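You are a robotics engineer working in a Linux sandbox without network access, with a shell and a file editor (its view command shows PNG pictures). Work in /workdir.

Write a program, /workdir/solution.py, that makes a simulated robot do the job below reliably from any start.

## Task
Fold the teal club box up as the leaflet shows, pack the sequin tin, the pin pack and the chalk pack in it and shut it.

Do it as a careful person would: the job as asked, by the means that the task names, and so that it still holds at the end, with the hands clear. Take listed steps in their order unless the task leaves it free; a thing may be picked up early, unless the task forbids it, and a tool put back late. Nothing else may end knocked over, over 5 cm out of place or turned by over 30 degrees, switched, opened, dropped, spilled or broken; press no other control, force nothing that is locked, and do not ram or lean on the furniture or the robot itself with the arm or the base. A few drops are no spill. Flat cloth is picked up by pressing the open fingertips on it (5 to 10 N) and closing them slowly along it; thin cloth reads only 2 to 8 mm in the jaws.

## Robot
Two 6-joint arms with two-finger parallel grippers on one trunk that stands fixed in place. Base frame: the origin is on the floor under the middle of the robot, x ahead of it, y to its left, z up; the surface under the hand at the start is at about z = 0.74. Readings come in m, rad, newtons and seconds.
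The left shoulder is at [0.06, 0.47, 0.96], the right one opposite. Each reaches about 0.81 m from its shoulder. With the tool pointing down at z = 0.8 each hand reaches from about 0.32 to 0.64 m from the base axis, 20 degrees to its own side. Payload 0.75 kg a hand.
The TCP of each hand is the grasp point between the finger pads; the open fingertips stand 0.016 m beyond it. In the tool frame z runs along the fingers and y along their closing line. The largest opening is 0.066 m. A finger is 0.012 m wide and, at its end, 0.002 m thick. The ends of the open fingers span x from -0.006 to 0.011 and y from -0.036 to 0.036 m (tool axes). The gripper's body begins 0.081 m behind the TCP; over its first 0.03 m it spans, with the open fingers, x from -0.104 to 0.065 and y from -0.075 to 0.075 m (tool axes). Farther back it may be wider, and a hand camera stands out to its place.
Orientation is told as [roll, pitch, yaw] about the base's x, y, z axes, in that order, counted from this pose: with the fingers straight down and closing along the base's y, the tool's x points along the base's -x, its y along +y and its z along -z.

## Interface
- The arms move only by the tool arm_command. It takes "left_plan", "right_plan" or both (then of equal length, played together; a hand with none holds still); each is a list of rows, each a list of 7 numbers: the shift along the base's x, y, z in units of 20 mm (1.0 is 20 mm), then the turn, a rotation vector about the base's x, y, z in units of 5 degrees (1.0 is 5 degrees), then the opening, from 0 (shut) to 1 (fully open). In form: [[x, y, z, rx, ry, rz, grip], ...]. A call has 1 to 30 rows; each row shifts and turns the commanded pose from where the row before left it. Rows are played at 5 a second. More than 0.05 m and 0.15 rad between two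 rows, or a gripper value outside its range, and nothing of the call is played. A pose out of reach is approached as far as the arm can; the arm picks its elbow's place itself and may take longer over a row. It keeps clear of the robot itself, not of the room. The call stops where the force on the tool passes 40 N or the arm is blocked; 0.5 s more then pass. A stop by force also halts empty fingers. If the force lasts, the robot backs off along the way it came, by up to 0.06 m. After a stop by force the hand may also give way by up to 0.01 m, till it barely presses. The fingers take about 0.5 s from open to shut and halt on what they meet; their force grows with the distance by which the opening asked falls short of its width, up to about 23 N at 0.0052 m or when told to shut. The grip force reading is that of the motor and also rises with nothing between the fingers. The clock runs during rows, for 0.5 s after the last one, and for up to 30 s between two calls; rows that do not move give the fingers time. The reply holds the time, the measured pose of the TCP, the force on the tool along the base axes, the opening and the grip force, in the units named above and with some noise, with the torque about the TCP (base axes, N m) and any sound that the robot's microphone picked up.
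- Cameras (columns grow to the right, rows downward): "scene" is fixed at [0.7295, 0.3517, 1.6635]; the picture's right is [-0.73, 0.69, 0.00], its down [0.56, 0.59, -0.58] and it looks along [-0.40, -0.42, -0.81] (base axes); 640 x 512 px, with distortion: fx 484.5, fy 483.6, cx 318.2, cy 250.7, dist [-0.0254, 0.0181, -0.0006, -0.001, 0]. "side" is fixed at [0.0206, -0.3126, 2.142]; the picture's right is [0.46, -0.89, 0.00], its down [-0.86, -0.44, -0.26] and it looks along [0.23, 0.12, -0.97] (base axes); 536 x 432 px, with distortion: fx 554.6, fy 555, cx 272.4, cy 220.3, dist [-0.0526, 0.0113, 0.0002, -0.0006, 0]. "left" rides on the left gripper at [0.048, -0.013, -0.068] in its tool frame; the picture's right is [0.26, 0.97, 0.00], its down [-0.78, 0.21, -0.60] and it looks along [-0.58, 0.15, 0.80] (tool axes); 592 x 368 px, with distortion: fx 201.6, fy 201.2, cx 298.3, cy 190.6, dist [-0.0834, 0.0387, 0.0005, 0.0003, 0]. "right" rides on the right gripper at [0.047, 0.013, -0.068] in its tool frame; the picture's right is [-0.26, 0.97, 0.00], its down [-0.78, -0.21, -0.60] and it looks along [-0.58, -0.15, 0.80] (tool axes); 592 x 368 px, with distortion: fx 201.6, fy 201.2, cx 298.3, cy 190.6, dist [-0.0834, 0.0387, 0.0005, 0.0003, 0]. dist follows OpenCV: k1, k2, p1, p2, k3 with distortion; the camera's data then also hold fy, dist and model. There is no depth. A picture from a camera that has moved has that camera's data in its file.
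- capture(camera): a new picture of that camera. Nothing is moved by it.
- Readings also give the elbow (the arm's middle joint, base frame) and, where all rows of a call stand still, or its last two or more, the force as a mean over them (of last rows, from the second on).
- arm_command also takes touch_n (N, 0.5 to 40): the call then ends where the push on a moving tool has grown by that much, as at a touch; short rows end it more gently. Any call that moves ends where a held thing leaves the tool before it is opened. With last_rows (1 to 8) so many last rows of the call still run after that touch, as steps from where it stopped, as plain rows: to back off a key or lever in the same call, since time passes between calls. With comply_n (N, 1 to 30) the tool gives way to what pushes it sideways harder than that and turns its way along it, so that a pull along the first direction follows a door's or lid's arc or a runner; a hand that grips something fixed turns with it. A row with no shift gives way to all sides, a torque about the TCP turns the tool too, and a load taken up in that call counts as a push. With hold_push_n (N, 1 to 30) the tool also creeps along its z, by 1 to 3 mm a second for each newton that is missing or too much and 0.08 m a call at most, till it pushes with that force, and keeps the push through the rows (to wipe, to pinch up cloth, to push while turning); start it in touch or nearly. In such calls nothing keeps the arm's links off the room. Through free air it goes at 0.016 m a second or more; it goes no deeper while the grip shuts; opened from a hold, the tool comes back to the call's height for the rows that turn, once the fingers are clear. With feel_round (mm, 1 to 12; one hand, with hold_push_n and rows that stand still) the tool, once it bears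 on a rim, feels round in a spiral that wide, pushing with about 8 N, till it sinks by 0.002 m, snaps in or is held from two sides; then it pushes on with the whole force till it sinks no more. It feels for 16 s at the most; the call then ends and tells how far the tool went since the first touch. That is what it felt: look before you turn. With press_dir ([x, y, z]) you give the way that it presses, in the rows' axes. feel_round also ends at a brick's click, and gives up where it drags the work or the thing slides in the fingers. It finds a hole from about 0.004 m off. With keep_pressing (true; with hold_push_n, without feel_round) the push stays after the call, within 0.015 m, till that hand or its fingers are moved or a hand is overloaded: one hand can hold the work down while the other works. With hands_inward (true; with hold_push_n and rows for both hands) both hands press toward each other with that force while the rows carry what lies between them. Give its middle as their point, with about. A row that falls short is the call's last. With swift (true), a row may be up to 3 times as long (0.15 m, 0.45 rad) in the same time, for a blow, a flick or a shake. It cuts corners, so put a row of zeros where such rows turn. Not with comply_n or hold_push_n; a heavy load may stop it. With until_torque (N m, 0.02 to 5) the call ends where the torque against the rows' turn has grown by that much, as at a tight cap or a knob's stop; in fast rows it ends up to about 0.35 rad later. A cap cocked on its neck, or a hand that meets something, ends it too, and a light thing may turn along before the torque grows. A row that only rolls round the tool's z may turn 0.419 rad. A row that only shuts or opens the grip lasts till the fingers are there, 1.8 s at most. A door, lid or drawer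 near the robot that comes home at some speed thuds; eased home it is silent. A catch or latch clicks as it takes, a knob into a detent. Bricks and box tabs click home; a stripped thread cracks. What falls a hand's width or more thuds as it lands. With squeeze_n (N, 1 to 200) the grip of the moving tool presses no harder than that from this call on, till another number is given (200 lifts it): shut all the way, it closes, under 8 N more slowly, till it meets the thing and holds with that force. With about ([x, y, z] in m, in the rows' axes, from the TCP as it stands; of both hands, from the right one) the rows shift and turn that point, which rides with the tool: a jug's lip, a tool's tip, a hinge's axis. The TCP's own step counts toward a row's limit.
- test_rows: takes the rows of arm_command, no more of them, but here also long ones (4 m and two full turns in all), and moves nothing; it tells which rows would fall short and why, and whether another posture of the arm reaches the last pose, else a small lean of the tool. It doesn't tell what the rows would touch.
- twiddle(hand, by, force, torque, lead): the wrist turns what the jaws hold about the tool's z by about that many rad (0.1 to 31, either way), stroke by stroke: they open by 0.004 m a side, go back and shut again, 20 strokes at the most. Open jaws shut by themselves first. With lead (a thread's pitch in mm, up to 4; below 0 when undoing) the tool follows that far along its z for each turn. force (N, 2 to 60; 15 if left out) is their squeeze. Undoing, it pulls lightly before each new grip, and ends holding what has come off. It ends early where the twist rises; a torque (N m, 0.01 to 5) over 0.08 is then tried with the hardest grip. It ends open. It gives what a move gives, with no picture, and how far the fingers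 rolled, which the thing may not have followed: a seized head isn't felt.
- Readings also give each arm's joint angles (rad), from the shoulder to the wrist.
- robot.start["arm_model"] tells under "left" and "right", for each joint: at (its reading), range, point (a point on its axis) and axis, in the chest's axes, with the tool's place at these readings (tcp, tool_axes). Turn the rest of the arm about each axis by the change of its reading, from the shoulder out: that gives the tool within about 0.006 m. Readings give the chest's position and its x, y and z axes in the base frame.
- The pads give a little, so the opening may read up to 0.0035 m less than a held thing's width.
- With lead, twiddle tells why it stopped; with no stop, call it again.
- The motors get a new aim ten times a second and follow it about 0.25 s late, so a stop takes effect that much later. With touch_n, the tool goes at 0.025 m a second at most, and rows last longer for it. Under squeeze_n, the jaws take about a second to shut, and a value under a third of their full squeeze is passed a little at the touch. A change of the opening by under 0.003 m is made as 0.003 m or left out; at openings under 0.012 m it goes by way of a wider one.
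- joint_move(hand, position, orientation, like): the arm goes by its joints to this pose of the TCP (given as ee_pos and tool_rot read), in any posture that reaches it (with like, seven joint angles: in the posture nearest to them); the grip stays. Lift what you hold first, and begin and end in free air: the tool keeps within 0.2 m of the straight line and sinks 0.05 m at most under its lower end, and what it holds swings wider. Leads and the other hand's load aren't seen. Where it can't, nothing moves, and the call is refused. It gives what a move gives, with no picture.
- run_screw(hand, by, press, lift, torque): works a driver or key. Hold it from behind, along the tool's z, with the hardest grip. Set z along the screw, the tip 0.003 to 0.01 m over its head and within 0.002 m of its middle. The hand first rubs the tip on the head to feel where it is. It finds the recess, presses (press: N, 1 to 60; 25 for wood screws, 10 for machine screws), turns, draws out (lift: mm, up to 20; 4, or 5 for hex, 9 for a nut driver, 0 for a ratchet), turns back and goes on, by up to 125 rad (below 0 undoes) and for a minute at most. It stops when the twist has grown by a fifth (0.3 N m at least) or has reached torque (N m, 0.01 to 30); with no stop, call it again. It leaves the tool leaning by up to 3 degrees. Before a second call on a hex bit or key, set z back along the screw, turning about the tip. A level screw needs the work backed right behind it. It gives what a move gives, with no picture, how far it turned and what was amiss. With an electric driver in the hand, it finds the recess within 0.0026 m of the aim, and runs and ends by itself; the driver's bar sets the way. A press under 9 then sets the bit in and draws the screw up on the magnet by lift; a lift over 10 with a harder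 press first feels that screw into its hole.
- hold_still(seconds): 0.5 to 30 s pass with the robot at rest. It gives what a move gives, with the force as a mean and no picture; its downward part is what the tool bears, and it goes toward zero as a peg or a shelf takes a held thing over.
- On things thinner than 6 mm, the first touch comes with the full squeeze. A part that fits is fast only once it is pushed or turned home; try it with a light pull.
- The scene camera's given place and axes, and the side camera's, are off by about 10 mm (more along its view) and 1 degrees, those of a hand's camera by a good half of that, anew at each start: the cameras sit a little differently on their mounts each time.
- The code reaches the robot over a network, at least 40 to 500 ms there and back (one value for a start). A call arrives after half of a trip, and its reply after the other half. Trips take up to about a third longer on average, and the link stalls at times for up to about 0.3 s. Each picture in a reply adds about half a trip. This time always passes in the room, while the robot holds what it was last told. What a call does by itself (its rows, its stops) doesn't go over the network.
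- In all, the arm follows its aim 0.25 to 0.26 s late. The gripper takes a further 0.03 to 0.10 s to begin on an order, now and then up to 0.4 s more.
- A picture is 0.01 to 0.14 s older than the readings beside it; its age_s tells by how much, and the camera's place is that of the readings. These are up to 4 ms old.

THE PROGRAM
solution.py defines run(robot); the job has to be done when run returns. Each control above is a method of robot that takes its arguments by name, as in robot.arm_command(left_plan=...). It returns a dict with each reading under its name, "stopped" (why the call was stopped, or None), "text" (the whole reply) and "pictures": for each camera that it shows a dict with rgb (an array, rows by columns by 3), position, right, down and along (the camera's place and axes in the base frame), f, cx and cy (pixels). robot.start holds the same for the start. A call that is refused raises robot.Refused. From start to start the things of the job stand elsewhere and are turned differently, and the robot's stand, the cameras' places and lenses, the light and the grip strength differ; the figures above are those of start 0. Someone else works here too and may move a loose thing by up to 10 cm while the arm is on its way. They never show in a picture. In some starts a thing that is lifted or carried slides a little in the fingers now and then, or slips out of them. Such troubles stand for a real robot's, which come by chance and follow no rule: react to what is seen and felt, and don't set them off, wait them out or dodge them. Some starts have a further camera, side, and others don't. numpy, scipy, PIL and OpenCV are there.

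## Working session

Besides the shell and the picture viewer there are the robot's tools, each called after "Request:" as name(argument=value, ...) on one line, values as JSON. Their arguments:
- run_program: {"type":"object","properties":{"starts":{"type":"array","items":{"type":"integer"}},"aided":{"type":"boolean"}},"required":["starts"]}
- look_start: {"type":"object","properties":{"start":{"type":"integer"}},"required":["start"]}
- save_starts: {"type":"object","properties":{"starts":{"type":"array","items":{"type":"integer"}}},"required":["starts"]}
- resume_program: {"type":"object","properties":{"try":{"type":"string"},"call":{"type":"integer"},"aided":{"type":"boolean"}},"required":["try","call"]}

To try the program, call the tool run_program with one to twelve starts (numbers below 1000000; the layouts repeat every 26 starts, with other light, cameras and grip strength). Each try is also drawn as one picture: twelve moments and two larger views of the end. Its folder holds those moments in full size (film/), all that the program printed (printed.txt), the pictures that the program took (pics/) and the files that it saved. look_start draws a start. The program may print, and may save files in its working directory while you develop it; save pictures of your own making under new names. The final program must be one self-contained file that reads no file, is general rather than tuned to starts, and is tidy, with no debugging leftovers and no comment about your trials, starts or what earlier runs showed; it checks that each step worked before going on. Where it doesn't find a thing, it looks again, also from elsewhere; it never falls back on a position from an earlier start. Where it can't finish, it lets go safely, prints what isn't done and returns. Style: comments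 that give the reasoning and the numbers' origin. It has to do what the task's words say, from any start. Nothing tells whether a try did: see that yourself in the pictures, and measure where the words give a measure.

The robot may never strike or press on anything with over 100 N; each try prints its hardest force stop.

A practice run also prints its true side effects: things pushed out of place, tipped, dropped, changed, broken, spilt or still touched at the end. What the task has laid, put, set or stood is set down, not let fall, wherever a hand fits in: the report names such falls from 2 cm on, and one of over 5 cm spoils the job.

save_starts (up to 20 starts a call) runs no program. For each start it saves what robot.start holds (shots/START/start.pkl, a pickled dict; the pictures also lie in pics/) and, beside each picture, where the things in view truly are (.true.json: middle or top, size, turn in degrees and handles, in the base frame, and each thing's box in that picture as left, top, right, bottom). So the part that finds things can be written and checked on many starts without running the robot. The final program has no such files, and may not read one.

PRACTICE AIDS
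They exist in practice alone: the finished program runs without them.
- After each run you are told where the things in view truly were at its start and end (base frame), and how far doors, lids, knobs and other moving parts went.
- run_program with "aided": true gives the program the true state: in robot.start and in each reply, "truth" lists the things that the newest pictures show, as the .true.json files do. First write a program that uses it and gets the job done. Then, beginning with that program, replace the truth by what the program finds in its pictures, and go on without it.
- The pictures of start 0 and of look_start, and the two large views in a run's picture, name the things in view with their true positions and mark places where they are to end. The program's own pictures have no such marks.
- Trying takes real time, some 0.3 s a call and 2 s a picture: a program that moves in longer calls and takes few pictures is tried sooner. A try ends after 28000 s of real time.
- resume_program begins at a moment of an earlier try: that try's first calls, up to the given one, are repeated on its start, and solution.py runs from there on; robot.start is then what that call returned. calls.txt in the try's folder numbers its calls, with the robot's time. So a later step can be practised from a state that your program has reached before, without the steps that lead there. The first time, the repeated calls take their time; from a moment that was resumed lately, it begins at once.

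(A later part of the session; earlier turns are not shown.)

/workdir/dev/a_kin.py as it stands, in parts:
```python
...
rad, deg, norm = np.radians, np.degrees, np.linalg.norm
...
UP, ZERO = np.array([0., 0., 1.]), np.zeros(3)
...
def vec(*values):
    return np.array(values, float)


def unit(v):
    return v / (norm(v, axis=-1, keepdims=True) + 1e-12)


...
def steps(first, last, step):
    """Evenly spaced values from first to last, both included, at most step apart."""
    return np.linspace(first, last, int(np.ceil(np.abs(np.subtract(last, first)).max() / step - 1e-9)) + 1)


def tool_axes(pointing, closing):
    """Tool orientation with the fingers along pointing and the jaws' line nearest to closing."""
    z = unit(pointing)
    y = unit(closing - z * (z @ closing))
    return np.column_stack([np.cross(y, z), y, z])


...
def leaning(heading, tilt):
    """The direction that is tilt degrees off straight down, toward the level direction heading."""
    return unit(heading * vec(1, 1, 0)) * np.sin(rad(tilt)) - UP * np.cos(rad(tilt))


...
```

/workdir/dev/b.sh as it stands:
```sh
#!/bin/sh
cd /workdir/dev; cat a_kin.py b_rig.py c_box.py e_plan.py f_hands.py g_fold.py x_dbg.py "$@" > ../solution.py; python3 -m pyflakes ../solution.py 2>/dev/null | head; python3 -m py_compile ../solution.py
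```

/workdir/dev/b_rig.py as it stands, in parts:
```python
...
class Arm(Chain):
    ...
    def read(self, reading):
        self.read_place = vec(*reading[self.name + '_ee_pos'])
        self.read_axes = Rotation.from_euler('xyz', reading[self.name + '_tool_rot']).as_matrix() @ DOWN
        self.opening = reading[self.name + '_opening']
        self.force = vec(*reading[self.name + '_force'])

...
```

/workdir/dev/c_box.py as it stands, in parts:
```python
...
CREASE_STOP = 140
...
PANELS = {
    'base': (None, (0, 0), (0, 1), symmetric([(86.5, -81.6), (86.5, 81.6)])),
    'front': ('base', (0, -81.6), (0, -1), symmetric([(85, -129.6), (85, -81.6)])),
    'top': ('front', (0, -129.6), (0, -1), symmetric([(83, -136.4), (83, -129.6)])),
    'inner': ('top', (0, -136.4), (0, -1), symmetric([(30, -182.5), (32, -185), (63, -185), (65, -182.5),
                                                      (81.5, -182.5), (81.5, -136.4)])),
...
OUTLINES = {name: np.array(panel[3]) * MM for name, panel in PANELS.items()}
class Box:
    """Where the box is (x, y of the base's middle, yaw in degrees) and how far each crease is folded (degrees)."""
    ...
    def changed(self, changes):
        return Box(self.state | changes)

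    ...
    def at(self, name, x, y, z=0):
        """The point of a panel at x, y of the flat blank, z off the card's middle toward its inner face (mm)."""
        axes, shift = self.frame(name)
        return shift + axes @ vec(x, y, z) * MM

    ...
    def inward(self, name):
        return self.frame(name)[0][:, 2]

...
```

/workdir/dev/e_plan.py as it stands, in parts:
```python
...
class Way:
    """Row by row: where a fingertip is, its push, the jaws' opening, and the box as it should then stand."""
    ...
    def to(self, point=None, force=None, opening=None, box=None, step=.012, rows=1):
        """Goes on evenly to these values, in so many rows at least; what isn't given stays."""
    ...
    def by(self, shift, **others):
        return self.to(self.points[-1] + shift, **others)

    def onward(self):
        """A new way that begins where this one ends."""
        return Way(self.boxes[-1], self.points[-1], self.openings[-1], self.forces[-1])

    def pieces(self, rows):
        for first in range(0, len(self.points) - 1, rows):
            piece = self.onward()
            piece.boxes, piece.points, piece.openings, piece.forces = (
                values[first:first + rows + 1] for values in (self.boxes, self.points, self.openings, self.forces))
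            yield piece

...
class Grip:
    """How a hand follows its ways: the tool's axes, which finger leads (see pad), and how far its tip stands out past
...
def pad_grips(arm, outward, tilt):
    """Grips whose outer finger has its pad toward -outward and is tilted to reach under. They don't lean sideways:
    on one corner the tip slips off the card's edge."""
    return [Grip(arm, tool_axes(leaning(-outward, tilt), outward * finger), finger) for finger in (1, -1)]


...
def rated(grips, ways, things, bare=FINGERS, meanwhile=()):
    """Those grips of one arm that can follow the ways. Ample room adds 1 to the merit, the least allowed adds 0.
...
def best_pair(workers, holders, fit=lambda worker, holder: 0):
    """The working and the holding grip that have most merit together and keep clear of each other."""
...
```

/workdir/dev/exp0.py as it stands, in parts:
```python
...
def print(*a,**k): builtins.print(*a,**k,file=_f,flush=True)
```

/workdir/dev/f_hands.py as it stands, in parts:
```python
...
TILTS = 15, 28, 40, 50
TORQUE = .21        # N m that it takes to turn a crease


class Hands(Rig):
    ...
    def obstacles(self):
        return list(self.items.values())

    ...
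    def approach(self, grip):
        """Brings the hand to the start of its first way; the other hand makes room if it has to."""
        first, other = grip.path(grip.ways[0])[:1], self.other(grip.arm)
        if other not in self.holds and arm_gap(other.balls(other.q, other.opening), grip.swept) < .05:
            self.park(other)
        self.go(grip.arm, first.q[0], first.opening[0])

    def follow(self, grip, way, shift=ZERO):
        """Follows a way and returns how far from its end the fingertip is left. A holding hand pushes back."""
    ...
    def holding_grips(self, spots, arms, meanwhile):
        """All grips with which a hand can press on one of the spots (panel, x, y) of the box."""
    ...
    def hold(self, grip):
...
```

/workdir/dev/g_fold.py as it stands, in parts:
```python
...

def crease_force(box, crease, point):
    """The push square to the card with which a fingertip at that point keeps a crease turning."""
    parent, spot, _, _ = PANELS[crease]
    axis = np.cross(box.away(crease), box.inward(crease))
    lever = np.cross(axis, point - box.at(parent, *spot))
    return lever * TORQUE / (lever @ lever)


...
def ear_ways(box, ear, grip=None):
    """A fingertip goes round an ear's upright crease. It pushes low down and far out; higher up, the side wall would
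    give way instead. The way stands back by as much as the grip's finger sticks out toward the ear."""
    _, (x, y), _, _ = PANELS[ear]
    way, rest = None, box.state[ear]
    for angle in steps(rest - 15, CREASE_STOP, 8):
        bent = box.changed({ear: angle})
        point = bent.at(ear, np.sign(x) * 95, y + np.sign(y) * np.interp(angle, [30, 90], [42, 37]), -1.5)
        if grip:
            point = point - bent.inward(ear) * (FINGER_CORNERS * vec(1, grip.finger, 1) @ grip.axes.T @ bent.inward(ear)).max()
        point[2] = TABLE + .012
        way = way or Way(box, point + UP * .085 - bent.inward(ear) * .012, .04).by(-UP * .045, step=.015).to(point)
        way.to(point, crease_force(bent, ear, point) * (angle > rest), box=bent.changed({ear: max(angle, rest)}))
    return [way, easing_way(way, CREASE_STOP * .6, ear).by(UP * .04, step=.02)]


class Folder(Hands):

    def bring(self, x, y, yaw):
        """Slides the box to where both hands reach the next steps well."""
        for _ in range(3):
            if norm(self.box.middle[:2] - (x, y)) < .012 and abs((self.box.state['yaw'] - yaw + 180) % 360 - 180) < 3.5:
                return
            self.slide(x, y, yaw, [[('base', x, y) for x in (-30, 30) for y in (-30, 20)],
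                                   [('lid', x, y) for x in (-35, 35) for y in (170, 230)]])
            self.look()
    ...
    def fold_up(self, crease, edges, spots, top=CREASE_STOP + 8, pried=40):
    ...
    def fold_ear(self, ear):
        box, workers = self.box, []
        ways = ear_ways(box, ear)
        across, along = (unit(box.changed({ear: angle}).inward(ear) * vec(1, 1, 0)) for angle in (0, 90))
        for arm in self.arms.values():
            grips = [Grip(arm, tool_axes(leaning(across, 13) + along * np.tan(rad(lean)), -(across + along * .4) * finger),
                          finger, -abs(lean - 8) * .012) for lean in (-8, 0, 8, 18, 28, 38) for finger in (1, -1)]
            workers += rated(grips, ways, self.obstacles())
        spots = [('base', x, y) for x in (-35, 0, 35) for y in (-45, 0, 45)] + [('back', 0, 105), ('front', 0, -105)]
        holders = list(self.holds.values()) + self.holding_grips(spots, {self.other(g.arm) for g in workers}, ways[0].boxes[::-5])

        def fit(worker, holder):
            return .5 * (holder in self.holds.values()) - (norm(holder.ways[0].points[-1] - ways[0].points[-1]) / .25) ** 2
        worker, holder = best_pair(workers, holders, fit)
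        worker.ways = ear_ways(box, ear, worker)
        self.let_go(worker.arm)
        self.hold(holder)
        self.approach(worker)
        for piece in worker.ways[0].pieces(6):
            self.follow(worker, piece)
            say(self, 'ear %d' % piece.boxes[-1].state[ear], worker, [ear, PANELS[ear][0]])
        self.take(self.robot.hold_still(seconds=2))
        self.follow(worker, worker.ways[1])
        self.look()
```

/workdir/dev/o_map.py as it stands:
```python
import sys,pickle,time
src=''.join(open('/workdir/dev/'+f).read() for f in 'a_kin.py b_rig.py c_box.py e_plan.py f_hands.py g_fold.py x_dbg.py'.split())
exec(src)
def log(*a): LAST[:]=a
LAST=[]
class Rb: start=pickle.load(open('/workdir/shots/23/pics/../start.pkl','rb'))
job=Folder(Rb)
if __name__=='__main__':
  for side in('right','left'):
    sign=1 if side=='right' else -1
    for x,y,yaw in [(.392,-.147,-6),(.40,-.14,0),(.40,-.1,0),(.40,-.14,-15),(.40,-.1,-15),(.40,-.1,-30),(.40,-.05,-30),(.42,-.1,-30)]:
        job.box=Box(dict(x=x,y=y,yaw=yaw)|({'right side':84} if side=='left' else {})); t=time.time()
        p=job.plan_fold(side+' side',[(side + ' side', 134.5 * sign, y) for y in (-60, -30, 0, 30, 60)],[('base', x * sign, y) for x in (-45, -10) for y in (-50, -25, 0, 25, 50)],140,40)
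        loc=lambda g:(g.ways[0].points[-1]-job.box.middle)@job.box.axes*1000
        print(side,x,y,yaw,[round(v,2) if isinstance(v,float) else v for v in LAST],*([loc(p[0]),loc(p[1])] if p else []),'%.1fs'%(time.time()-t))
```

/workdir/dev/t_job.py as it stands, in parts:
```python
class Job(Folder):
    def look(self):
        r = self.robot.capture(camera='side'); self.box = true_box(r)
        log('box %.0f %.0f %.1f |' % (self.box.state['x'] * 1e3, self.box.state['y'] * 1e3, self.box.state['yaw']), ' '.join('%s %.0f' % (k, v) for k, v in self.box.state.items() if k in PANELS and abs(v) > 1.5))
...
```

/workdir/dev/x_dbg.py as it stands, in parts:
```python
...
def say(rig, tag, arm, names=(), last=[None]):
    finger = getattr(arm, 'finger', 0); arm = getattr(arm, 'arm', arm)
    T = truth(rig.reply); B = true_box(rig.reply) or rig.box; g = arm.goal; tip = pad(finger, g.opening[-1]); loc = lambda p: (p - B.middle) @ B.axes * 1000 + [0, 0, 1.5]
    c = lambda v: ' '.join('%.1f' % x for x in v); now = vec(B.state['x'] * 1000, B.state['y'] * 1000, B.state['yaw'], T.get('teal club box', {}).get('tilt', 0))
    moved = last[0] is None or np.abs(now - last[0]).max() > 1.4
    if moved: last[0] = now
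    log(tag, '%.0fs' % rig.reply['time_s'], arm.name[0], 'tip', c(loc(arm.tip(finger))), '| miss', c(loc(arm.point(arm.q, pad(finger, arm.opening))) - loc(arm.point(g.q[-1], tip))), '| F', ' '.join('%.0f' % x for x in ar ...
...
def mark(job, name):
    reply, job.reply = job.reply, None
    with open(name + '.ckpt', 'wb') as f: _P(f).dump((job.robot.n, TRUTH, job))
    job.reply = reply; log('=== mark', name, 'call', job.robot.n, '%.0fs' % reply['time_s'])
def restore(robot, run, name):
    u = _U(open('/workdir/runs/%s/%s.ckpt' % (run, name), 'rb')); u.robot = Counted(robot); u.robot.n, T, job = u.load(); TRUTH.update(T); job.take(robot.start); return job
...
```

```bash
cd /workdir/dev; cat x_dbg.py t_job.py t5.py
```

```text
import builtins, pickle, time, os, sys
_f = open('out.txt', 'w')
np.set_printoptions(precision=1, suppress=True, linewidth=220)
def log(*a, **k): builtins.print(*[round(float(x), 2) if isinstance(x, float) else x for x in a], **k, file=_f, flush=True)
def odd(r): return [l[:200] for l in r['text'].split('\n') if not l.startswith(('left_', 'right_', 'chest', 'time', 'left joints', 'right joints'))] or ''
NAMES = {n: n for n in PANELS if n != 'base'} | {'front': 'front wall', 'top': 'wall top', 'inner': 'inner wall', 'back': 'back wall', 'flap': 'lid flap', 'left wing': 'left lid wing', 'right wing': 'right lid wing'}
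TRUTH = {}
def truth(r):
    TRUTH.update({t['name'].replace('teal club box ', ''): t for t in r.get('truth') or []}); return TRUTH
def true_box(r):
    T = truth(r)
    if 'teal club box' not in T: return None
    b = T['teal club box']; now = {t['name'].replace('teal club box ', '') for t in r.get('truth') or []}
    st = {n: T[m]['now'] for n, m in NAMES.items() if m in T} | {'x': b['centre'][0], 'y': b['centre'][1], 'yaw': b['yaw']}
    use = [n for n in NAMES if NAMES[n] in now and PANELS[n][0] == 'base']
    if use:
        def res(x):
            B = Box(st | dict(zip(('x', 'y', 'yaw'), x)))
            return np.concatenate([(B.at(n, *PANELS[n][1]) - T[NAMES[n]]['pivot'])[:2] for n in use] + [x[:2] - b['centre'][:2], [(x[2] - b['yaw']) * .001]])
        st |= dict(zip(('x', 'y', 'yaw'), least_squares(res, [st['x'], st['y'], st['yaw']], x_scale=[.001, .001, 1]).x))
    return Box(st)
def say(rig, tag, arm, names=(), last=[None]):
    finger = getattr(arm, 'finger', 0); arm = getattr(arm, 'arm', arm)
    T = truth(rig.reply); B = true_box(rig.reply) or rig.box; g = arm.goal; tip = pad(finger, g.opening[-1]); loc = lambda p: (p - B.middle) @ B.axes * 1000 + [0, 0, 1.5]
    c = lambda v: ' '.join('%.1f' % x for x in v); now = vec(B.state['x'] * 1000, B.state['y'] * 1000, B.state['yaw'], T.get('teal club box', {}).get('tilt', 0))
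    moved = last[0] is None or np.abs(now - last[0]).max() > 1.4
    if moved: last[0] = now
    log(tag, '%.0fs' % rig.reply['time_s'], arm.name[0], 'tip', c(loc(arm.tip(finger))), '| miss', c(loc(arm.point(arm.q, pad(finger, arm.opening))) - loc(arm.point(g.q[-1], tip))), '| F', ' '.join('%.0f' % x for x in arm.force @ B.axes), '|', c([B.state[n] for n in names]), *(['| box', c(now)] if moved else []), *odd(rig.reply))
class Counted:
    def __init__(self, robot, n=0): self._r, self.n, self.start, self.Refused = robot, n, robot.start, robot.Refused
    def __getattr__(self, k):
        f = getattr(self._r, k)
        def call(**a): self.n += 1; return f(**a)
        return call
class _P(pickle.Pickler):
    def persistent_id(self, o):
        if isinstance(o, type) and globals().get(o.__name__) is o and o.__module__ == __name__: return o.__name__
        if isinstance(o, Counted): return 'robot'
class _U(pickle.Unpickler):
    def persistent_load(self, k): return self.robot if k == 'robot' else globals()[k]
def mark(job, name):
    reply, job.reply = job.reply, None
    with open(name + '.ckpt', 'wb') as f: _P(f).dump((job.robot.n, TRUTH, job))
    job.reply = reply; log('=== mark', name, 'call', job.robot.n, '%.0fs' % reply['time_s'])
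def restore(robot, run, name):
    u = _U(open('/workdir/runs/%s/%s.ckpt' % (run, name), 'rb')); u.robot = Counted(robot); u.robot.n, T, job = u.load(); TRUTH.update(T); job.take(robot.start); return job
REC = []
def record(rig, paths):
    for a in paths: REC.append(dict(arm=a.name, t=rig.reply['time_s'], aim=a.solve(*a.aim), q=a.solve(a.read_place, a.read_axes), goal=a.goal.q[-1] - a.zero, F=a.force, T=vec(*rig.reply[a.name + '_torque']), h=a.heading.copy(), ff=a.goal.torque[-1], doubt=a.aim_doubt.copy(), trim=a.trim.copy()))
    with open('rec.pkl', 'ab') as f: pickle.dump(REC[-len(paths):], f)
class Job(Folder):
    def look(self):
        r = self.robot.capture(camera='side'); self.box = true_box(r)
        log('box %.0f %.0f %.1f |' % (self.box.state['x'] * 1e3, self.box.state['y'] * 1e3, self.box.state['yaw']), ' '.join('%s %.0f' % (k, v) for k, v in self.box.state.items() if k in PANELS and abs(v) > 1.5))
def fresh(robot):
    job = Job(Counted(robot)); L, R = job.arms['left'], job.arms['right']; truth(robot.start)
    L.zero=rad([.1,-.1,.1,-1.3,1.1,3.8]); R.zero=rad([-1.1,-.3,.3,3,-.1,-.5])
    for a in (L,R): a.goal=Path(a.q,FULL_OPENING)
    job.park(); job.look(); return job
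def run(robot):
    try: main(robot)
    except Trouble as e: log('TROUBLE', e)
def main(robot):
    job = restore(robot,'027_start23','side2')
    for e in ('right front ear','left front ear','right back ear','left back ear'): job.fold_ear(e)
    mark(job,'ears')
```

View /tmp/leaf.png

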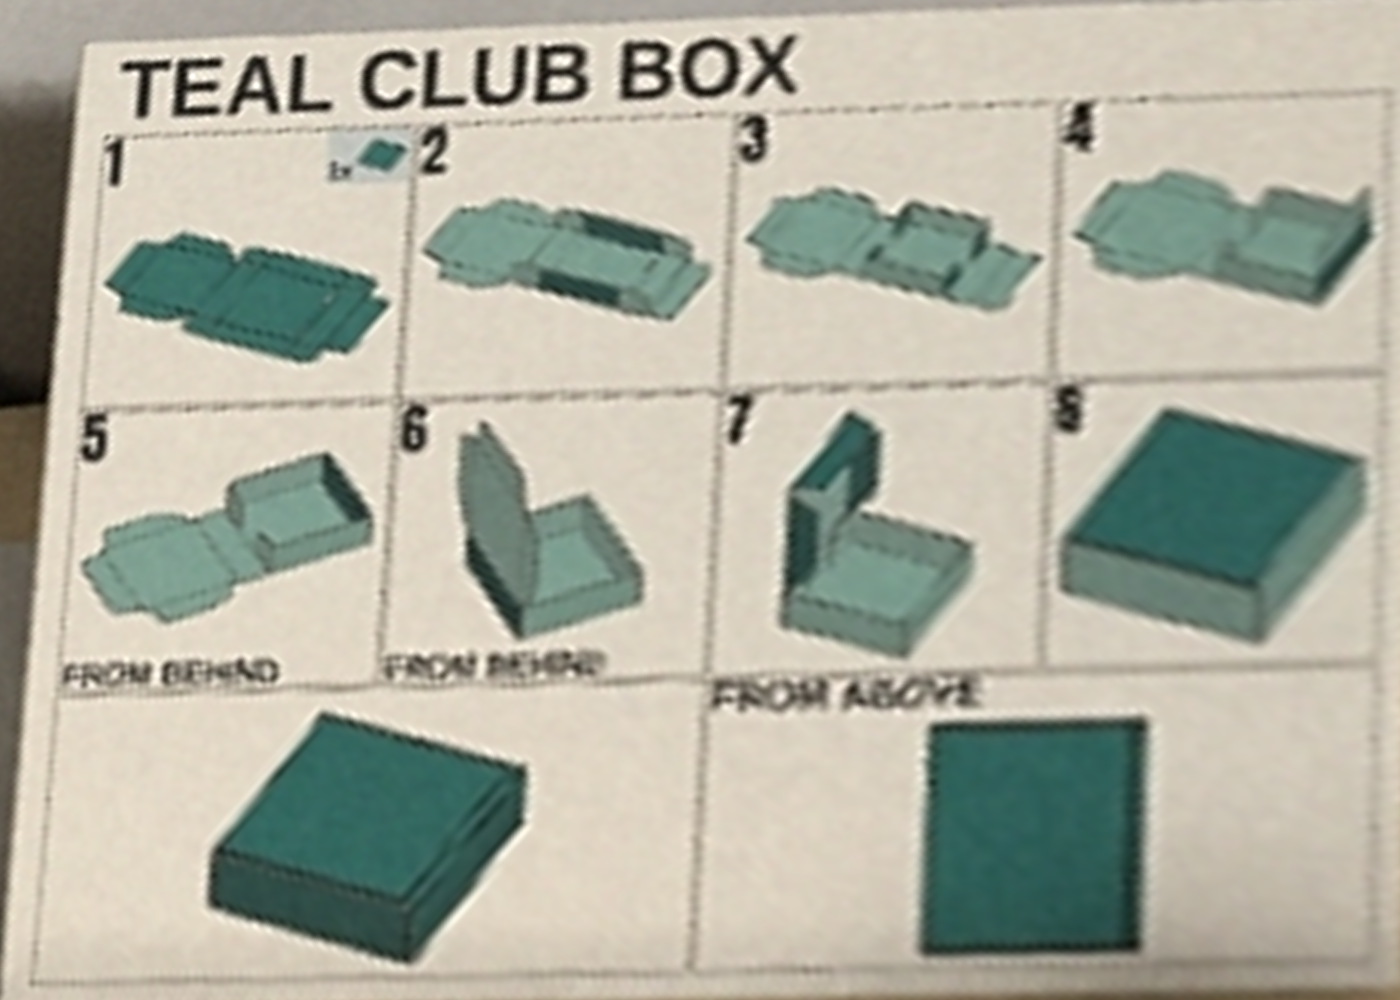

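```bash
cd /workdir; ls runs/028_start23 runs/028_start23/film runs/028_start23/pics; cat runs/028_start23/out.txt; cat shots/23/*.true.json | head -c 100; ls shots/23 shots/23/pics; cat dev/mont.py
```

```text
runs/028_start23:
calls.txt
film
film.png
out.txt
pics
printed.txt
rec.pkl
solution.py

runs/028_start23/film:
00_92s.png
01_99s.png
02_111s.png
03_119s.png
04_128s.png
05_137s.png
06_157s.png
07_168s.png
08_181s.png
09_191s.png
10_213s.png
11_216s.png

runs/028_start23/pics:
089_side.json
089_side.png
105_side.json
105_side.png
116_side.json
116_side.png
pair 12 824 1.72 right 1.0 0.88 46.43
hold 176s l tip 35.7 47.2 2.5 | miss 0.7 2.2 -0.5 | F 2 -1 20 |  | box 419.2 -65.2 -9.9 0.0
ear 0 183s r tip 116.4 -115.2 30.0 | miss 0.7 -1.3 -1.1 | F 0 -0 1 | -0.9 80.4
ear 7 185s r tip 77.2 -114.2 12.4 | miss -8.3 6.1 0.4 | F 3 1 -1 | 20.2 80.4
ear 54 187s r tip 48.5 -93.3 13.5 | miss -10.4 12.4 1.5 | F 2 2 -1 | 77.6 80.5
ear 101 189s r tip 43.4 -71.3 11.8 | miss -7.0 8.9 -0.1 | F -0 -2 -0 | 112.8 79.7
ear 140 191s r tip 49.6 -57.9 12.4 | miss -0.8 3.9 0.5 | F -3 -4 1 | 141.7 75.2
box 419 -65 -9.8 | right side 72 right front ear 80 left side 82 left front ear -7 left back ear -7
pair 8 786 2.07 right 1.0 0.88 43.3
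ear -7 202s r tip -120.3 -109.6 30.6 | miss -0.1 0.6 -0.7 | F 1 0 1 | -7.3 82.5
ear 0 204s r tip -82.9 -124.0 11.1 | miss 8.1 -3.7 -0.9 | F -2 -2 2 | 8.1 82.5
ear 47 206s r tip -56.1 -108.7 13.1 | miss 4.9 0.3 1.2 | F -2 -2 1 | 49.7 82.5
ear 93 208s r tip -50.5 -77.9 13.1 | miss -0.0 6.5 1.3 | F -1 -3 2 | 100.0 81.6
ear 140 210s r tip -56.1 -55.6 11.6 | miss -6.9 6.8 -0.2 | F -0 -3 1 | 148.4 69.3
box 419 -66 -9.9 | right side 72 right front ear 80 left side 68 left front ear 84 left back ear -7
pair 0 1 -inf
shots/23:
pics
start.pkl

shots/23/pics:
000_left.json
000_left.png
000_left.true.json
000_right.json
000_right.png
000_right.true.json
000_scene.json
000_scene.png
000_scene.true.json
000_side.json
000_side.png
000_side.true.json
import sys,cv2,numpy as np,glob,os
def mont(ims,cols,out,w=None):
    H=max(i.shape[0] for i in ims); W=max(i.shape[1] for i in ims)
    T=[]
    for i in ims:
        s=min(W/i.shape[1],H/i.shape[0]); t=np.zeros((H,W,3),np.uint8); t[:i.shape[0],:i.shape[1]]=i; T.append(t)
    while len(T)%cols: T.append(T[0]*0)
    M=np.vstack([np.hstack(T[j:j+cols]) for j in range(0,len(T),cols)])
    if w: M=cv2.resize(M,(w,int(M.shape[0]*w/M.shape[1])),interpolation=cv2.INTER_AREA)
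    cv2.imwrite(out,M,[1,88])
if __name__=='__main__':
    cols=int(sys.argv[1]); w=int(sys.argv[2]); ims=[]
    for f in sys.argv[3:]:
        im=cv2.imread(f); cv2.putText(im,os.path.basename(f)[:-4],(5,20),0,.6,(0,0,255),2); ims.append(im)
    mont(ims,cols,'/tmp/m.jpg',w)cat: 'shots/23/*.true.json': No such file or directory
```

```bash
cd /workdir; python3 -c "
import json
d=json.load(open('shots/23/pics/000_side.true.json'))
for t in (d if isinstance(d,list) else d['things']):
    print({k:v for k,v in t.items() if k not in ('box',)})
" | cut -c1-420; cat runs/028_start23/printed.txt | head -30
```

```text
{'name': 'teal club box', 'centre': [0.392, -0.147, 0.741], 'size': [0.173, 0.163, 0.003], 'yaw': -6.0, 'tilt': 0, 'foot_top_z': [0.74, 0.743]}
{'name': 'sequin tin', 'centre': [0.557, -0.383, 0.75], 'size': [0.05, 0.05, 0.02], 'yaw': -59.0, 'tilt': 0, 'foot_top_z': [0.74, 0.76]}
{'name': 'teal club box inside', 'top': [0.392, -0.145, 0.743], 'size': [0.146, 0.126], 'yaw': -6.0}
{'name': 'pin pack', 'centre': [0.311, -0.419, 0.75], 'size': [0.062, 0.042, 0.02], 'yaw': -86.0, 'tilt': 0, 'foot_top_z': [0.74, 0.76]}
{'name': 'chalk pack', 'centre': [0.303, 0.243, 0.749], 'size': [0.07, 0.036, 0.019], 'yaw': -34.0, 'tilt': 0, 'foot_top_z': [0.74, 0.759]}
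{'name': 'teal club box left lid wing', 'centre': [0.313, 0.071, 0.741], 'handles': [[0.301, 0.084, 0.741]], 'moves': 'turns', 'axis': [0.1, 0.99, 0.0], 'pivot': [0.331, 0.067, 0.741], 'now': 0.0, 'shut_open': [90.0, 0.0]}
{'name': 'teal club box left back ear', 'centre': [0.293, -0.031, 0.741], 'handles': [[0.304, -0.012, 0.741]], 'moves': 'turns', 'axis': [0.99, -0.1, 0.0], 'pivot': [0.289, -0.058, 0.741], 'now': 0.0, 'shut_open': [90.0, 0.0]}
{'name': 'teal club box lid', 'centre': [0.413, 0.058, 0.741], 'moves': 'turns', 'axis': [0.99, -0.1, 0.0], 'pivot': [0.405, -0.018, 0.741], 'now': 0.0, 'shut_open': [90.0, 0.0]}
{'name': 'teal club box back wall', 'centre': [0.403, -0.042, 0.741], 'moves': 'turns', 'axis': [0.99, -0.1, 0.0], 'pivot': [0.4, -0.066, 0.741], 'now': -0.0, 'shut_open': [90.0, 0.0]}
{'name': 'teal club box inner wall', 'centre': [0.376, -0.306, 0.741], 'handles': [[0.374, -0.322, 0.741]], 'moves': 'turns', 'axis': [-0.99, 0.1, 0.0], 'pivot': [0.378, -0.283, 0.741], 'now': 0.0, 'shut_open': [90.0, 0.0]}
{'name': 'teal club box left side', 'centre': [0.282, -0.136, 0.741], 'moves': 'turns', 'axis': [0.1, 0.99, 0.0], 'pivot': [0.306, -0.138, 0.741], 'now': 0.0, 'shut_open': [90.0, 0.0]}
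{'name': 'teal club box lid flap', 'centre': [0.423, 0.154, 0.741], 'handles': [[0.424, 0.166, 0.741]], 'moves': 'turns', 'axis': [0.99, -0.1, 0.0], 'pivot': [0.421, 0.134, 0.741], 'now': 0.0, 'shut_open': [90.0, 0.0]}
{'name': 'teal club box wall top', 'centre': [0.378, -0.28, 0.741], 'moves': 'turns', 'axis': [-0.99, 0.1, 0.0], 'pivot': [0.379, -0.276, 0.741], 'now': -0.0, 'shut_open': [90.0, 0.0]}
{'name': 'teal club box front wall', 'centre': [0.381, -0.252, 0.741], 'moves': 'turns', 'axis': [-0.99, 0.1, 0.0], 'pivot': [0.384, -0.228, 0.741], 'now': -0.0, 'shut_open': [90.0, 0.0]}
{'name': 'teal club box right front ear', 'centre': [0.491, -0.265, 0.741], 'handles': [[0.484, -0.287, 0.741]], 'moves': 'turns', 'axis': [-0.99, 0.1, 0.0], 'pivot': [0.495, -0.236, 0.741], 'now': -0.0, 'shut_open': [90.0, 0.0]}
{'name': 'teal club box right lid wing', 'centre': [0.513, 0.051, 0.741], 'handles': [[0.528, 0.061, 0.741]], 'moves': 'turns', 'axis': [-0.1, -0.99, 0.0], 'pivot': [0.494, 0.05, 0.741], 'now': 0.0, 'shut_open': [90.0, 0.0]}
Traceback (most recent call last):
  File "solution.py", line 894, in run
    try: main(robot)
         ~~~~^^^^^^^
  File "solution.py", line 898, in main
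    for e in ('right front ear','left front ear','right back ear','left back ear'): job.fold_ear(e)
                                                                                    ~~~~~~~~~~~~^^^
  File "solution.py", line 823, in fold_ear
    worker, holder = best_pair(workers, holders, fit)
    ^^^^^^^^^^^^^^
TypeError: cannot unpack non-iterable NoneType object
```

View /workdir/runs/028_start23/film.png

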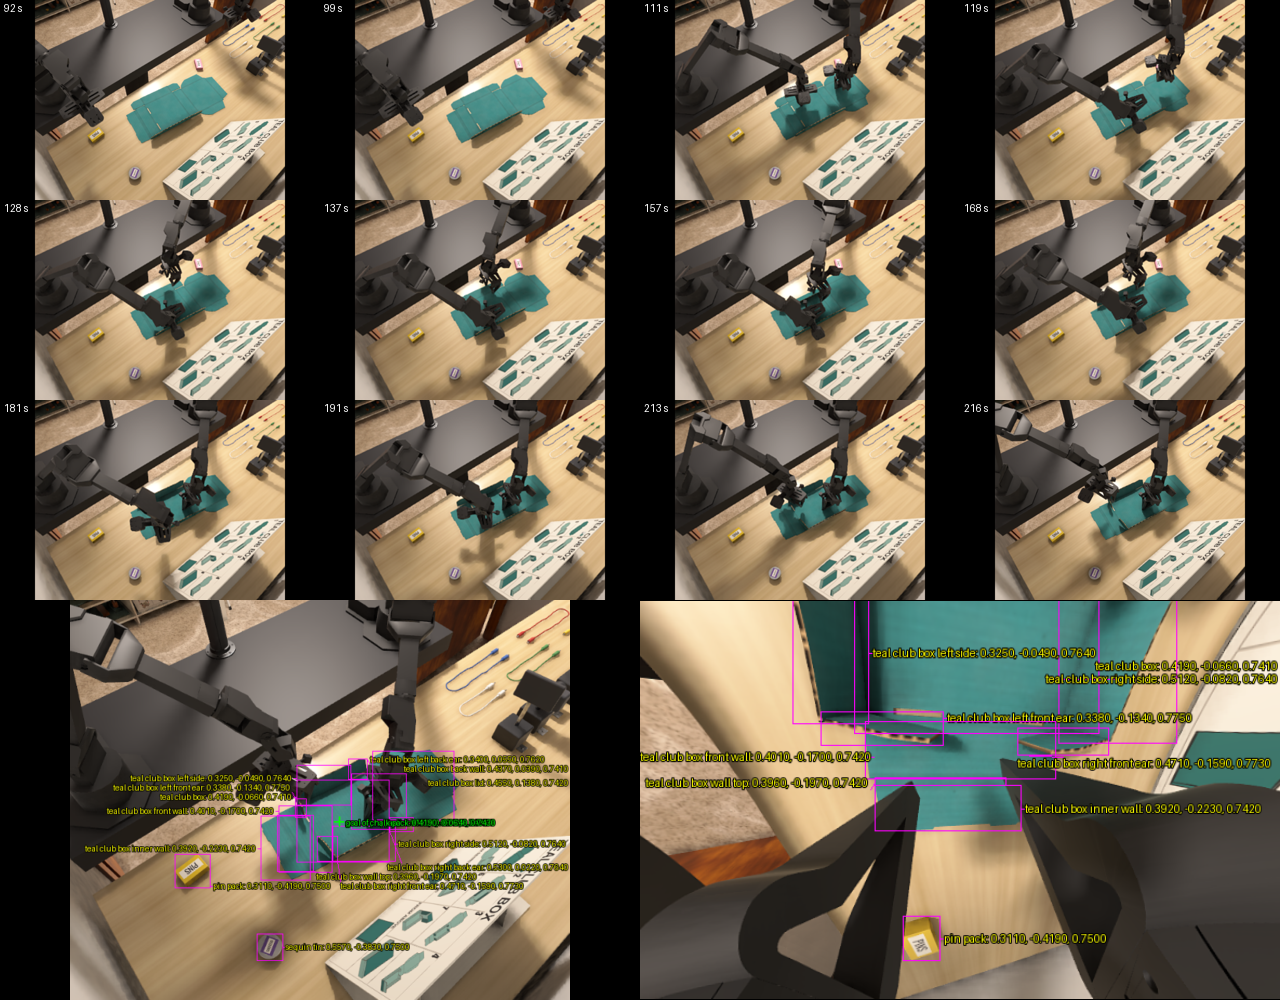

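```bash
cd /workdir/dev; cat o_map3.py; cat arms0.py | head -40; cat t6.py | head -30
```

```text
exec(open('/workdir/dev/o_map.py').read().split("if __name__")[0])
import sys
side=sys.argv[1]; sign=1 if side=='right' else -1
for yaw in(-12,0,12):
    for x in(.40,.42):
        row=[]
        for y in(-.13,-.10,-.07,-.04):
            job.box=Box(dict(x=x,y=y,yaw=yaw)|({'right side':82} if side=='left' else {}))
            p=job.plan_fold(side+' side',[(side + ' side', 134.5 * sign, y) for y in (-55,-28,0,28,55)],[('base', x * sign, y) for x in (-45, -10) for y in (-50, -25, 0, 25, 50)],148,40)
            row.append('%s %5.2f'%(p[0].arm.name[0],LAST[3]) if p else '   --  ')
        print(side,yaw,x,' | '.join(row),flush=True)
import pickle
class Arms:
    def __init__(s,robot):
        s.robot=robot; s.r=robot.start; s.log=[]
        if 'left_ee_pos' not in s.r: s.r=robot.hold_still(seconds=.5)
        s.cmd={h:pose_of(s.r,h) for h in SH}; s.grip={h:min(1,s.r[h+'_opening']/.0659) for h in SH}
    def pose(s,h): return pose_of(s.r,h)
    def rows(s,h,way,step,turn):
        p,R=s.cmd[h]; out=[]
        for p1,R1 in way:
            d=np.array(p1)-p; w=logr(R1@R.T); n=max(1,int(np.ceil(max(np.linalg.norm(d)/step,np.linalg.norm(w)/turn))))
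            out+=[list(d/n/.02)+list(deg(w)/n/5)+[s.grip[h]]]*n; p,R=np.array(p1,float),R1
        s.cmd[h]=(p,R); return out
    def go(s,left=None,right=None,step=.03,turn=.12,grip={},rest=0,**kw):
        s.grip.update(grip); plans={}
        for h,way in(('left',left),('right',right)):
            if way is None and h in grip: way=s.cmd[h]
            if way is not None: plans[h]=s.rows(h,[way] if isinstance(way,tuple) else way,step,turn)
        n=max(map(len,plans.values()))+rest
        for h in plans: plans[h]=[[float(x) for x in row] for row in plans[h]+[[0]*6+[s.grip[h]]]*(n-len(plans[h]))]
        for k in range(0,n,30):
            s.r=s.robot.arm_command(**{h+'_plan':v[k:k+30] for h,v in plans.items()},**kw)
            if s.r['stopped']:
                print('STOP',s.r['stopped'])
                for h in plans: s.cmd[h]=s.pose(h)
                break
        if s.r.get('sound'): print('sound',s.r['sound'])
        s.log.append(('go',dict(s.cmd),{k:v for k,v in s.r.items() if k!='pictures'}))
        return s.r
    def cap(s,c):
        r=s.robot.capture(camera=c); p=r['pictures'][c]
        s.log.append(('cap',c,p,r.get('truth'),{k:v for k,v in s.r.items() if k!='pictures'}))
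        s.truth={t['name'].replace('teal club box ',''):t for t in r.get('truth',[])}
        return p
    def save(s): pickle.dump(s.log,open('log.pkl','wb'))
def main(robot):
    job = restore(robot,'022_start23','slid'); L, R = job.arms['left'], job.arms['right']; box=job.box
    crease='left side'; edge=(crease,-134.5,-20); out=box.away(crease)
    ways=prying_ways(box,crease,edge,8,13)
    ws=rated(pad_grips(R,out,8,(0,)),ways,[]); log(len(ws))
    hs=[g for g in job.holding_grips([('base',x,y) for x in (10,45) for y in (-20,0)],[L])]
    w,h=best_pair(ws,hs); job.hold(h)
    for lean,yaw,theta,push in ((0,0,8,13),(4,0,8,13),(-4,0,8,13),(0,5,8,13),(0,-5,8,13),(6,4,8,13),(6,-4,8,13),(6,0,20,13),(6,0,0,13),(6,0,8,8)):
        job.look2(); ways=prying_ways(job.box,crease,edge,8,push); out=job.box.away(crease)
        g=[g for g in pad_grips(R,about(2,rad(yaw))@out,theta,(lean,)) if g.finger==w.finger][0]; rated([g],ways,[])
        log('--- lean',lean,yaw,theta,push,g.merit,arm_gap(h.swept[-1],g.swept)*1000)
        if arm_gap(h.swept[-1],g.swept)<.012: continue
        job.approach(g); job.follow(g,ways[0]); job.settle(R)
        shift=job.follow(g,ways[1]); say(job,'touch',g,[crease]); shift[2]=0
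        w2=ways[2]; 
        for v in (w2.boxes,w2.points,w2.openings,w2.forces): v[:]=v[::4]+v[-1:]
        m=job.follow(g,w2,shift); say(job,'lift',g,[crease])
        job.follow(g,Way(job.box,R.tip(g.finger),FULL_OPENING).by(out*.007,rows=2).by(UP*.055))
Job.look2=lambda s:setattr(s,'box',true_box(s.reply))
```

```bash
cd /workdir/dev; cat o_map.py
```

```text
import sys,pickle,time
src=''.join(open('/workdir/dev/'+f).read() for f in 'a_kin.py b_rig.py c_box.py e_plan.py f_hands.py g_fold.py x_dbg.py'.split())
exec(src)
def log(*a): LAST[:]=a
LAST=[]
class Rb: start=pickle.load(open('/workdir/shots/23/pics/../start.pkl','rb'))
job=Folder(Rb)
if __name__=='__main__':
  for side in('right','left'):
    sign=1 if side=='right' else -1
    for x,y,yaw in [(.392,-.147,-6),(.40,-.14,0),(.40,-.1,0),(.40,-.14,-15),(.40,-.1,-15),(.40,-.1,-30),(.40,-.05,-30),(.42,-.1,-30)]:
        job.box=Box(dict(x=x,y=y,yaw=yaw)|({'right side':84} if side=='left' else {})); t=time.time()
        p=job.plan_fold(side+' side',[(side + ' side', 134.5 * sign, y) for y in (-60, -30, 0, 30, 60)],[('base', x * sign, y) for x in (-45, -10) for y in (-50, -25, 0, 25, 50)],140,40)
        loc=lambda g:(g.ways[0].points[-1]-job.box.middle)@job.box.axes*1000
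        print(side,x,y,yaw,[round(v,2) if isinstance(v,float) else v for v in LAST],*([loc(p[0]),loc(p[1])] if p else []),'%.1fs'%(time.time()-t))
```

```bash
cd /workdir/dev; cat > o_ear.py <<'E'
exec(open('/workdir/dev/o_map.py').read().split("if __name__")[0])
def best(box,ear,tilts=(13,),leans=(-8,0,8,18,28,38,46),skews=(.4,)):
    ways=ear_ways(box,ear); out=[]
    across, along = (unit(box.changed({ear: angle}).inward(ear) * vec(1, 1, 0)) for angle in (0, 90))
    for arm in job.arms.values():
        gs=[]
        for t in tilts:
          for lean in leans:
            for sk in skews:
              for f in (1,-1):
                g=Grip(arm, tool_axes(leaning(across, t) + along * np.tan(rad(lean)), -(across + along * sk) * f), f, 0); g.tag='%s t%d l%d s%.1f'%(arm.name[0],t,lean,sk); gs.append(g)
        out+=rated(gs,ways,[])
    if not out: return '        --          '
    g=max(out,key=lambda g:g.merit); return '%-15s %.2f'%(g.tag,g.merit)
for pose in [(.408,-.06,-12),(.40,-.06,-5),(.40,-.06,0),(.415,-.08,3),(.40,-.04,0),(.39,-.06,0),(.39,-.08,0)]:
    box=Box(dict(zip(('x','y','yaw'),pose))|{'left side':81,'right side':81})
    print(pose,' | '.join(best(box,e) for e in ('right front ear','left front ear','right back ear','left back ear')))
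    print('   t5',' | '.join(best(box,e,(5,),skews=(0,.4)) for e in ('right back ear',)))
E
python3 o_ear.py
```

```text
(0.408, -0.06, -12) r t13 l0 s0.4   1.00 | r t13 l-8 s0.4  1.00 |         --           | l t13 l0 s0.4   1.00
   t5 l t5 l46 s0.4   0.35
(0.4, -0.06, -5) r t13 l0 s0.4   1.00 | r t13 l-8 s0.4  1.00 | l t13 l46 s0.4  0.73 | l t13 l0 s0.4   1.00
   t5 l t5 l46 s0.0   0.98
(0.4, -0.06, 0) r t13 l8 s0.4   1.00 | r t13 l-8 s0.4  1.00 | l t13 l46 s0.4  0.98 | l t13 l0 s0.4   1.00
   t5 l t5 l28 s0.0   1.00
(0.415, -0.08, 3) r t13 l8 s0.4   1.00 | r t13 l-8 s0.4  1.00 | l t13 l46 s0.4  0.80 | l t13 l8 s0.4   1.00
   t5 l t5 l46 s0.0   1.00
(0.4, -0.04, 0) r t13 l8 s0.4   1.00 | r t13 l-8 s0.4  1.00 | l t13 l38 s0.4  1.00 | l t13 l-8 s0.4  1.00
   t5 l t5 l28 s0.0   1.00
(0.39, -0.06, 0) r t13 l0 s0.4   1.00 | r t13 l-8 s0.4  1.00 | l t13 l38 s0.4  1.00 | l t13 l0 s0.4   1.00
   t5 l t5 l28 s0.0   1.00
(0.39, -0.08, 0) r t13 l0 s0.4   1.00 | r t13 l-8 s0.4  1.00 | l t13 l46 s0.4  0.91 | l t13 l0 s0.4   1.00
   t5 l t5 l38 s0.0   1.00
```

```bash
cd /workdir/dev; python3 - <<'E'
import re
s=open('f_hands.py').read()
s=s.replace("TORQUE = .21        # N m that it takes to turn a crease\n","")
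open('f_hands.py','w').write(s)
s=open('g_fold.py').read()
s=s.replace('''def crease_force(box, crease, point):
    """The push square to the card with which a fingertip at that point keeps a crease turning."""
    parent, spot, _, _ = PANELS[crease]
    axis = np.cross(box.away(crease), box.inward(crease))
    lever = np.cross(axis, point - box.at(parent, *spot))
    return lever * TORQUE / (lever @ lever)
''','''CREASE_TORQUE = 1.3     # N m that it takes to turn a crease, for each metre of its length


def crease_force(box, crease, point):
    """The push square to the card with which a fingertip at that point keeps a crease turning."""
    parent, spot, away, _ = PANELS[crease]
    length = np.ptp(OUTLINES[crease] @ away[::-1])
    lever = np.cross(np.cross(box.away(crease), box.inward(crease)), point - box.at(parent, *spot))
    return lever * CREASE_TORQUE * length / (lever @ lever)
''')
s=s.replace("for angle in steps(rest - 15, CREASE_STOP, 8):","for angle in steps(rest - 15, CREASE_STOP - 2, 8):")
s=s.replace("finger, -abs(lean - 8) * .012) for lean in (-8, 0, 8, 18, 28, 38) for finger in (1, -1)]","finger, -abs(lean - 32) * .012) for lean in (0, 10, 20, 32, 40, 46) for finger in (1, -1)]")
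s=s.replace('''class Folder(Hands):
''','''def rolled(box, angle):
    """The box with its front wall upright and the inner wall turned over it by that angle, on its two creases."""
    top = min(angle * .6, 90)
    return box.changed({'front': 90, 'top': top, 'inner': angle - top})


def rolling_way(box, x):
    """The leading fingertip turns the inner wall over and down while the other one comes down outside the front wall.
    The jaws then close on the two."""
    def tip(bent):
        return bent.at('inner', x, -165, -1.5)

    forward, rest = -box.changed({'front': 0}).away('front'), box.state['top'] + box.state['inner']
    way = Way(box, tip(box) - forward * .035 + UP * .05, .05).by(-UP * .05)
    for angle in steps(box.state['front'] - 8, 90, 5):
        bent = box.changed({'front': angle})
        way.to(tip(bent), crease_force(bent, 'front', tip(bent)) * (angle > box.state['front']), box=bent)
    outside = rolled(box, 0).at('front', x, -110, -1.5)
    for angle in steps(rest, 180, 7):
        bent = rolled(box, angle)
        gap = (tip(bent) - outside) @ forward
        way.to(tip(bent), crease_force(bent, 'inner', tip(bent)) * (UP if angle > 90 else 1),
               np.interp(angle, [90, 125], [.05, gap]), bent)
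    return way


class Folder(Hands):
''')
s+='''
    def fold_front(self):
        self.fold_up('front', [('inner', 0, -182.5)], [('base', x, y) for x in (-25, 0, 25) for y in (30, 55)], 105, 25)

    def roll_over(self):
        box = self.box
        way = rolling_way(box, 0)
        out = box.changed({'front': 0}).away('front')
        workers = rated(pad_grips(self.front_hand, -out, 0), [way], self.obstacles())
        holders = list(self.holds.values()) + self.holding_grips([('base', x, y) for x in (-25, 0, 25) for y in (30, 55)], [self.lid_hand], way.boxes[::-5])
        worker, holder = best_pair(workers, holders, lambda worker, holder: .5 * (holder in self.holds.values()))
        self.hold(holder)
        self.approach(worker)
        for piece in way.pieces(4):
            self.follow(worker, piece)
            b = piece.boxes[-1].state
            say(self, 'roll %d %d w%.0f/%.0f' % (b['front'], b['top'] + b['inner'], piece.openings[-1] * 1e3, worker.arm.opening * 1e3), worker, ['front', 'top', 'inner', 'right front ear', 'left front ear', 'right side', 'left side'])
        self.follow(worker, way.onward().by(out * .003, opening=.003, force=ZERO, rows=2).to(rows=4))
        say(self, 'pinch %.1f' % (worker.arm.opening * 1e3), worker, ['front', 'top', 'inner', 'right front ear', 'left front ear', 'right side', 'left side'])
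        self.follow(worker, way.onward().by(-out * .01, opening=.03, force=ZERO, rows=3).by(UP * .08))
        self.look()
'''
open('g_fold.py','w').write(s)
E
cat > t5.py <<'E'
def main(robot):
    job = restore(robot,'027_start23','side2')
    job.bring(.40,-.065,1)
    mark(job,'p2')
    for e in ('right back ear','left back ear','right front ear','left front ear'): job.fold_ear(e)
    mark(job,'ears')
    job.fold_front()
    mark(job,'front')
    job.roll_over()
    mark(job,'rolled')
E
./b.sh t_job.py t5.py
```

```text
(no output)
```

Request:
resume_program(try="027_start23", call=62, aided=true)

```text
start 23: the program ran to its end; ended at 409 s after 105 calls; force stops 1, the hardest at 44 N; side effects: club box is still touched; club box inner is still touched; picture: runs/029_start23/film.png
truly, at the start (base frame, m): teal club box middle [0.392, -0.147, 0.741], turned -6.0 degrees; sequin tin middle [0.557, -0.383, 0.75], turned -59.0 degrees; teal club box inside top [0.392, -0.145, 0.743], turned -6.0 degrees; pin pack middle [0.311, -0.419, 0.75], turned -86.0 degrees; chalk pack middle [0.303, 0.243, 0.749], turned -34.0 degrees; teal club box left lid wing middle [0.313, 0.071, 0.741], turned to 0.0 degrees (shut 90.0, open 0.0); teal club box left back ear middle [0.293, -0.031, 0.741], turned to 0.0 degrees (shut 90.0, open 0.0); teal club box lid middle [0.413, 0.058, 0.741], turned to 0.0 degrees (shut 90.0, open 0.0); teal club box back wall middle [0.403, -0.042, 0.741], turned to -0.0 degrees (shut 90.0, open 0.0); teal club box inner wall middle [0.376, -0.306, 0.741], turned to 0.0 degrees (shut 90.0, open 0.0); teal club box left side middle [0.282, -0.136, 0.741], turned to 0.0 degrees (shut 90.0, open 0.0); teal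 club box lid flap middle [0.423, 0.154, 0.741], turned to 0.0 degrees (shut 90.0, open 0.0); teal club box wall top middle [0.378, -0.28, 0.741], turned to -0.0 degrees (shut 90.0, open 0.0); teal club box front wall middle [0.381, -0.252, 0.741], turned to -0.0 degrees (shut 90.0, open 0.0); teal club box right front ear middle [0.491, -0.265, 0.741], turned to -0.0 degrees (shut 90.0, open 0.0); teal club box right lid wing middle [0.513, 0.051, 0.741], turned to 0.0 degrees (shut 90.0, open 0.0)
truly, at the end (base frame, m): teal club box middle [0.401, -0.067, 0.741], turned -4.0 degrees; sequin tin middle [0.557, -0.383, 0.75], turned -59.0 degrees; teal club box inside top [0.402, -0.065, 0.743], turned -4.0 degrees; pin pack middle [0.311, -0.419, 0.75], turned -86.0 degrees; chalk pack middle [0.302, 0.244, 0.749], turned -34.0 degrees; teal club box inner wall middle [0.398, -0.116, 0.795], turned to 30.2 degrees (shut 90.0, open 0.0); teal club box wall top middle [0.397, -0.142, 0.791], turned to 50.8 degrees (shut 90.0, open 0.0); teal club box back wall middle [0.408, 0.039, 0.742], turned to 0.0 degrees (shut 90.0, open 0.0); teal club box front wall middle [0.396, -0.146, 0.766], turned to 94.1 degrees (shut 90.0, open 0.0); teal club box right back ear middle [0.471, 0.012, 0.77], turned to 79.3 degrees (shut 90.0, open 0.0); teal club box left back ear middle [0.343, 0.02, 0.77], turned to 80.7 degrees (shut 90.0, open 0.0); teal club box left front ear middle [0.332, -0.126, 0.77], turned to 119.3 degrees (shut 90.0, open 0.0); teal club box right front ear middle [0.463, -0.135, 0.77], turned to 119.3 degrees (shut 90.0, open 0.0); teal club box right side middle [0.492, -0.073, 0.765], turned to 80.2 degrees (shut 90.0, open 0.0); teal club box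 left side middle [0.311, -0.061, 0.765], turned to 80.1 degrees (shut 90.0, open 0.0); teal club box lid middle [0.415, 0.139, 0.742], turned to -0.0 degrees (shut 90.0, open 0.0)
truly, parts that move: teal club box left lid wing turns from 90 (shut) to 0 (open) degrees: 0 at the start, 0 to 0.1 on the way, 0.1 at the end; teal club box left back ear turns from 90 (shut) to 0 (open) degrees: 0 at the start, -7.3 to 143.5 on the way, 80.7 at the end; teal club box lid turns from 90 (shut) to 0 (open) degrees: 0 at the start, 0 to 0 on the way, -0 at the end; teal club box back wall turns from 90 (shut) to 0 (open) degrees: -0 at the start, -0 to 0.3 on the way, 0 at the end; teal club box inner wall turns from 90 (shut) to 0 (open) degrees: 0 at the start, -1 to 30.3 on the way, 30.2 at the end; teal club box left side turns from 90 (shut) to 0 (open) degrees: 0 at the start, 0 to 85.6 on the way, 80.1 at the end; teal club box lid flap turns from 90 (shut) to 0 (open) degrees: 0 at the start, 0 to 0.1 on the way, 0.1 at the end; teal club box wall top turns from 90 (shut) to 0 (open) degrees: -0 at the start, -0.4 to 51.9 on the way, 50.8 at the end
```

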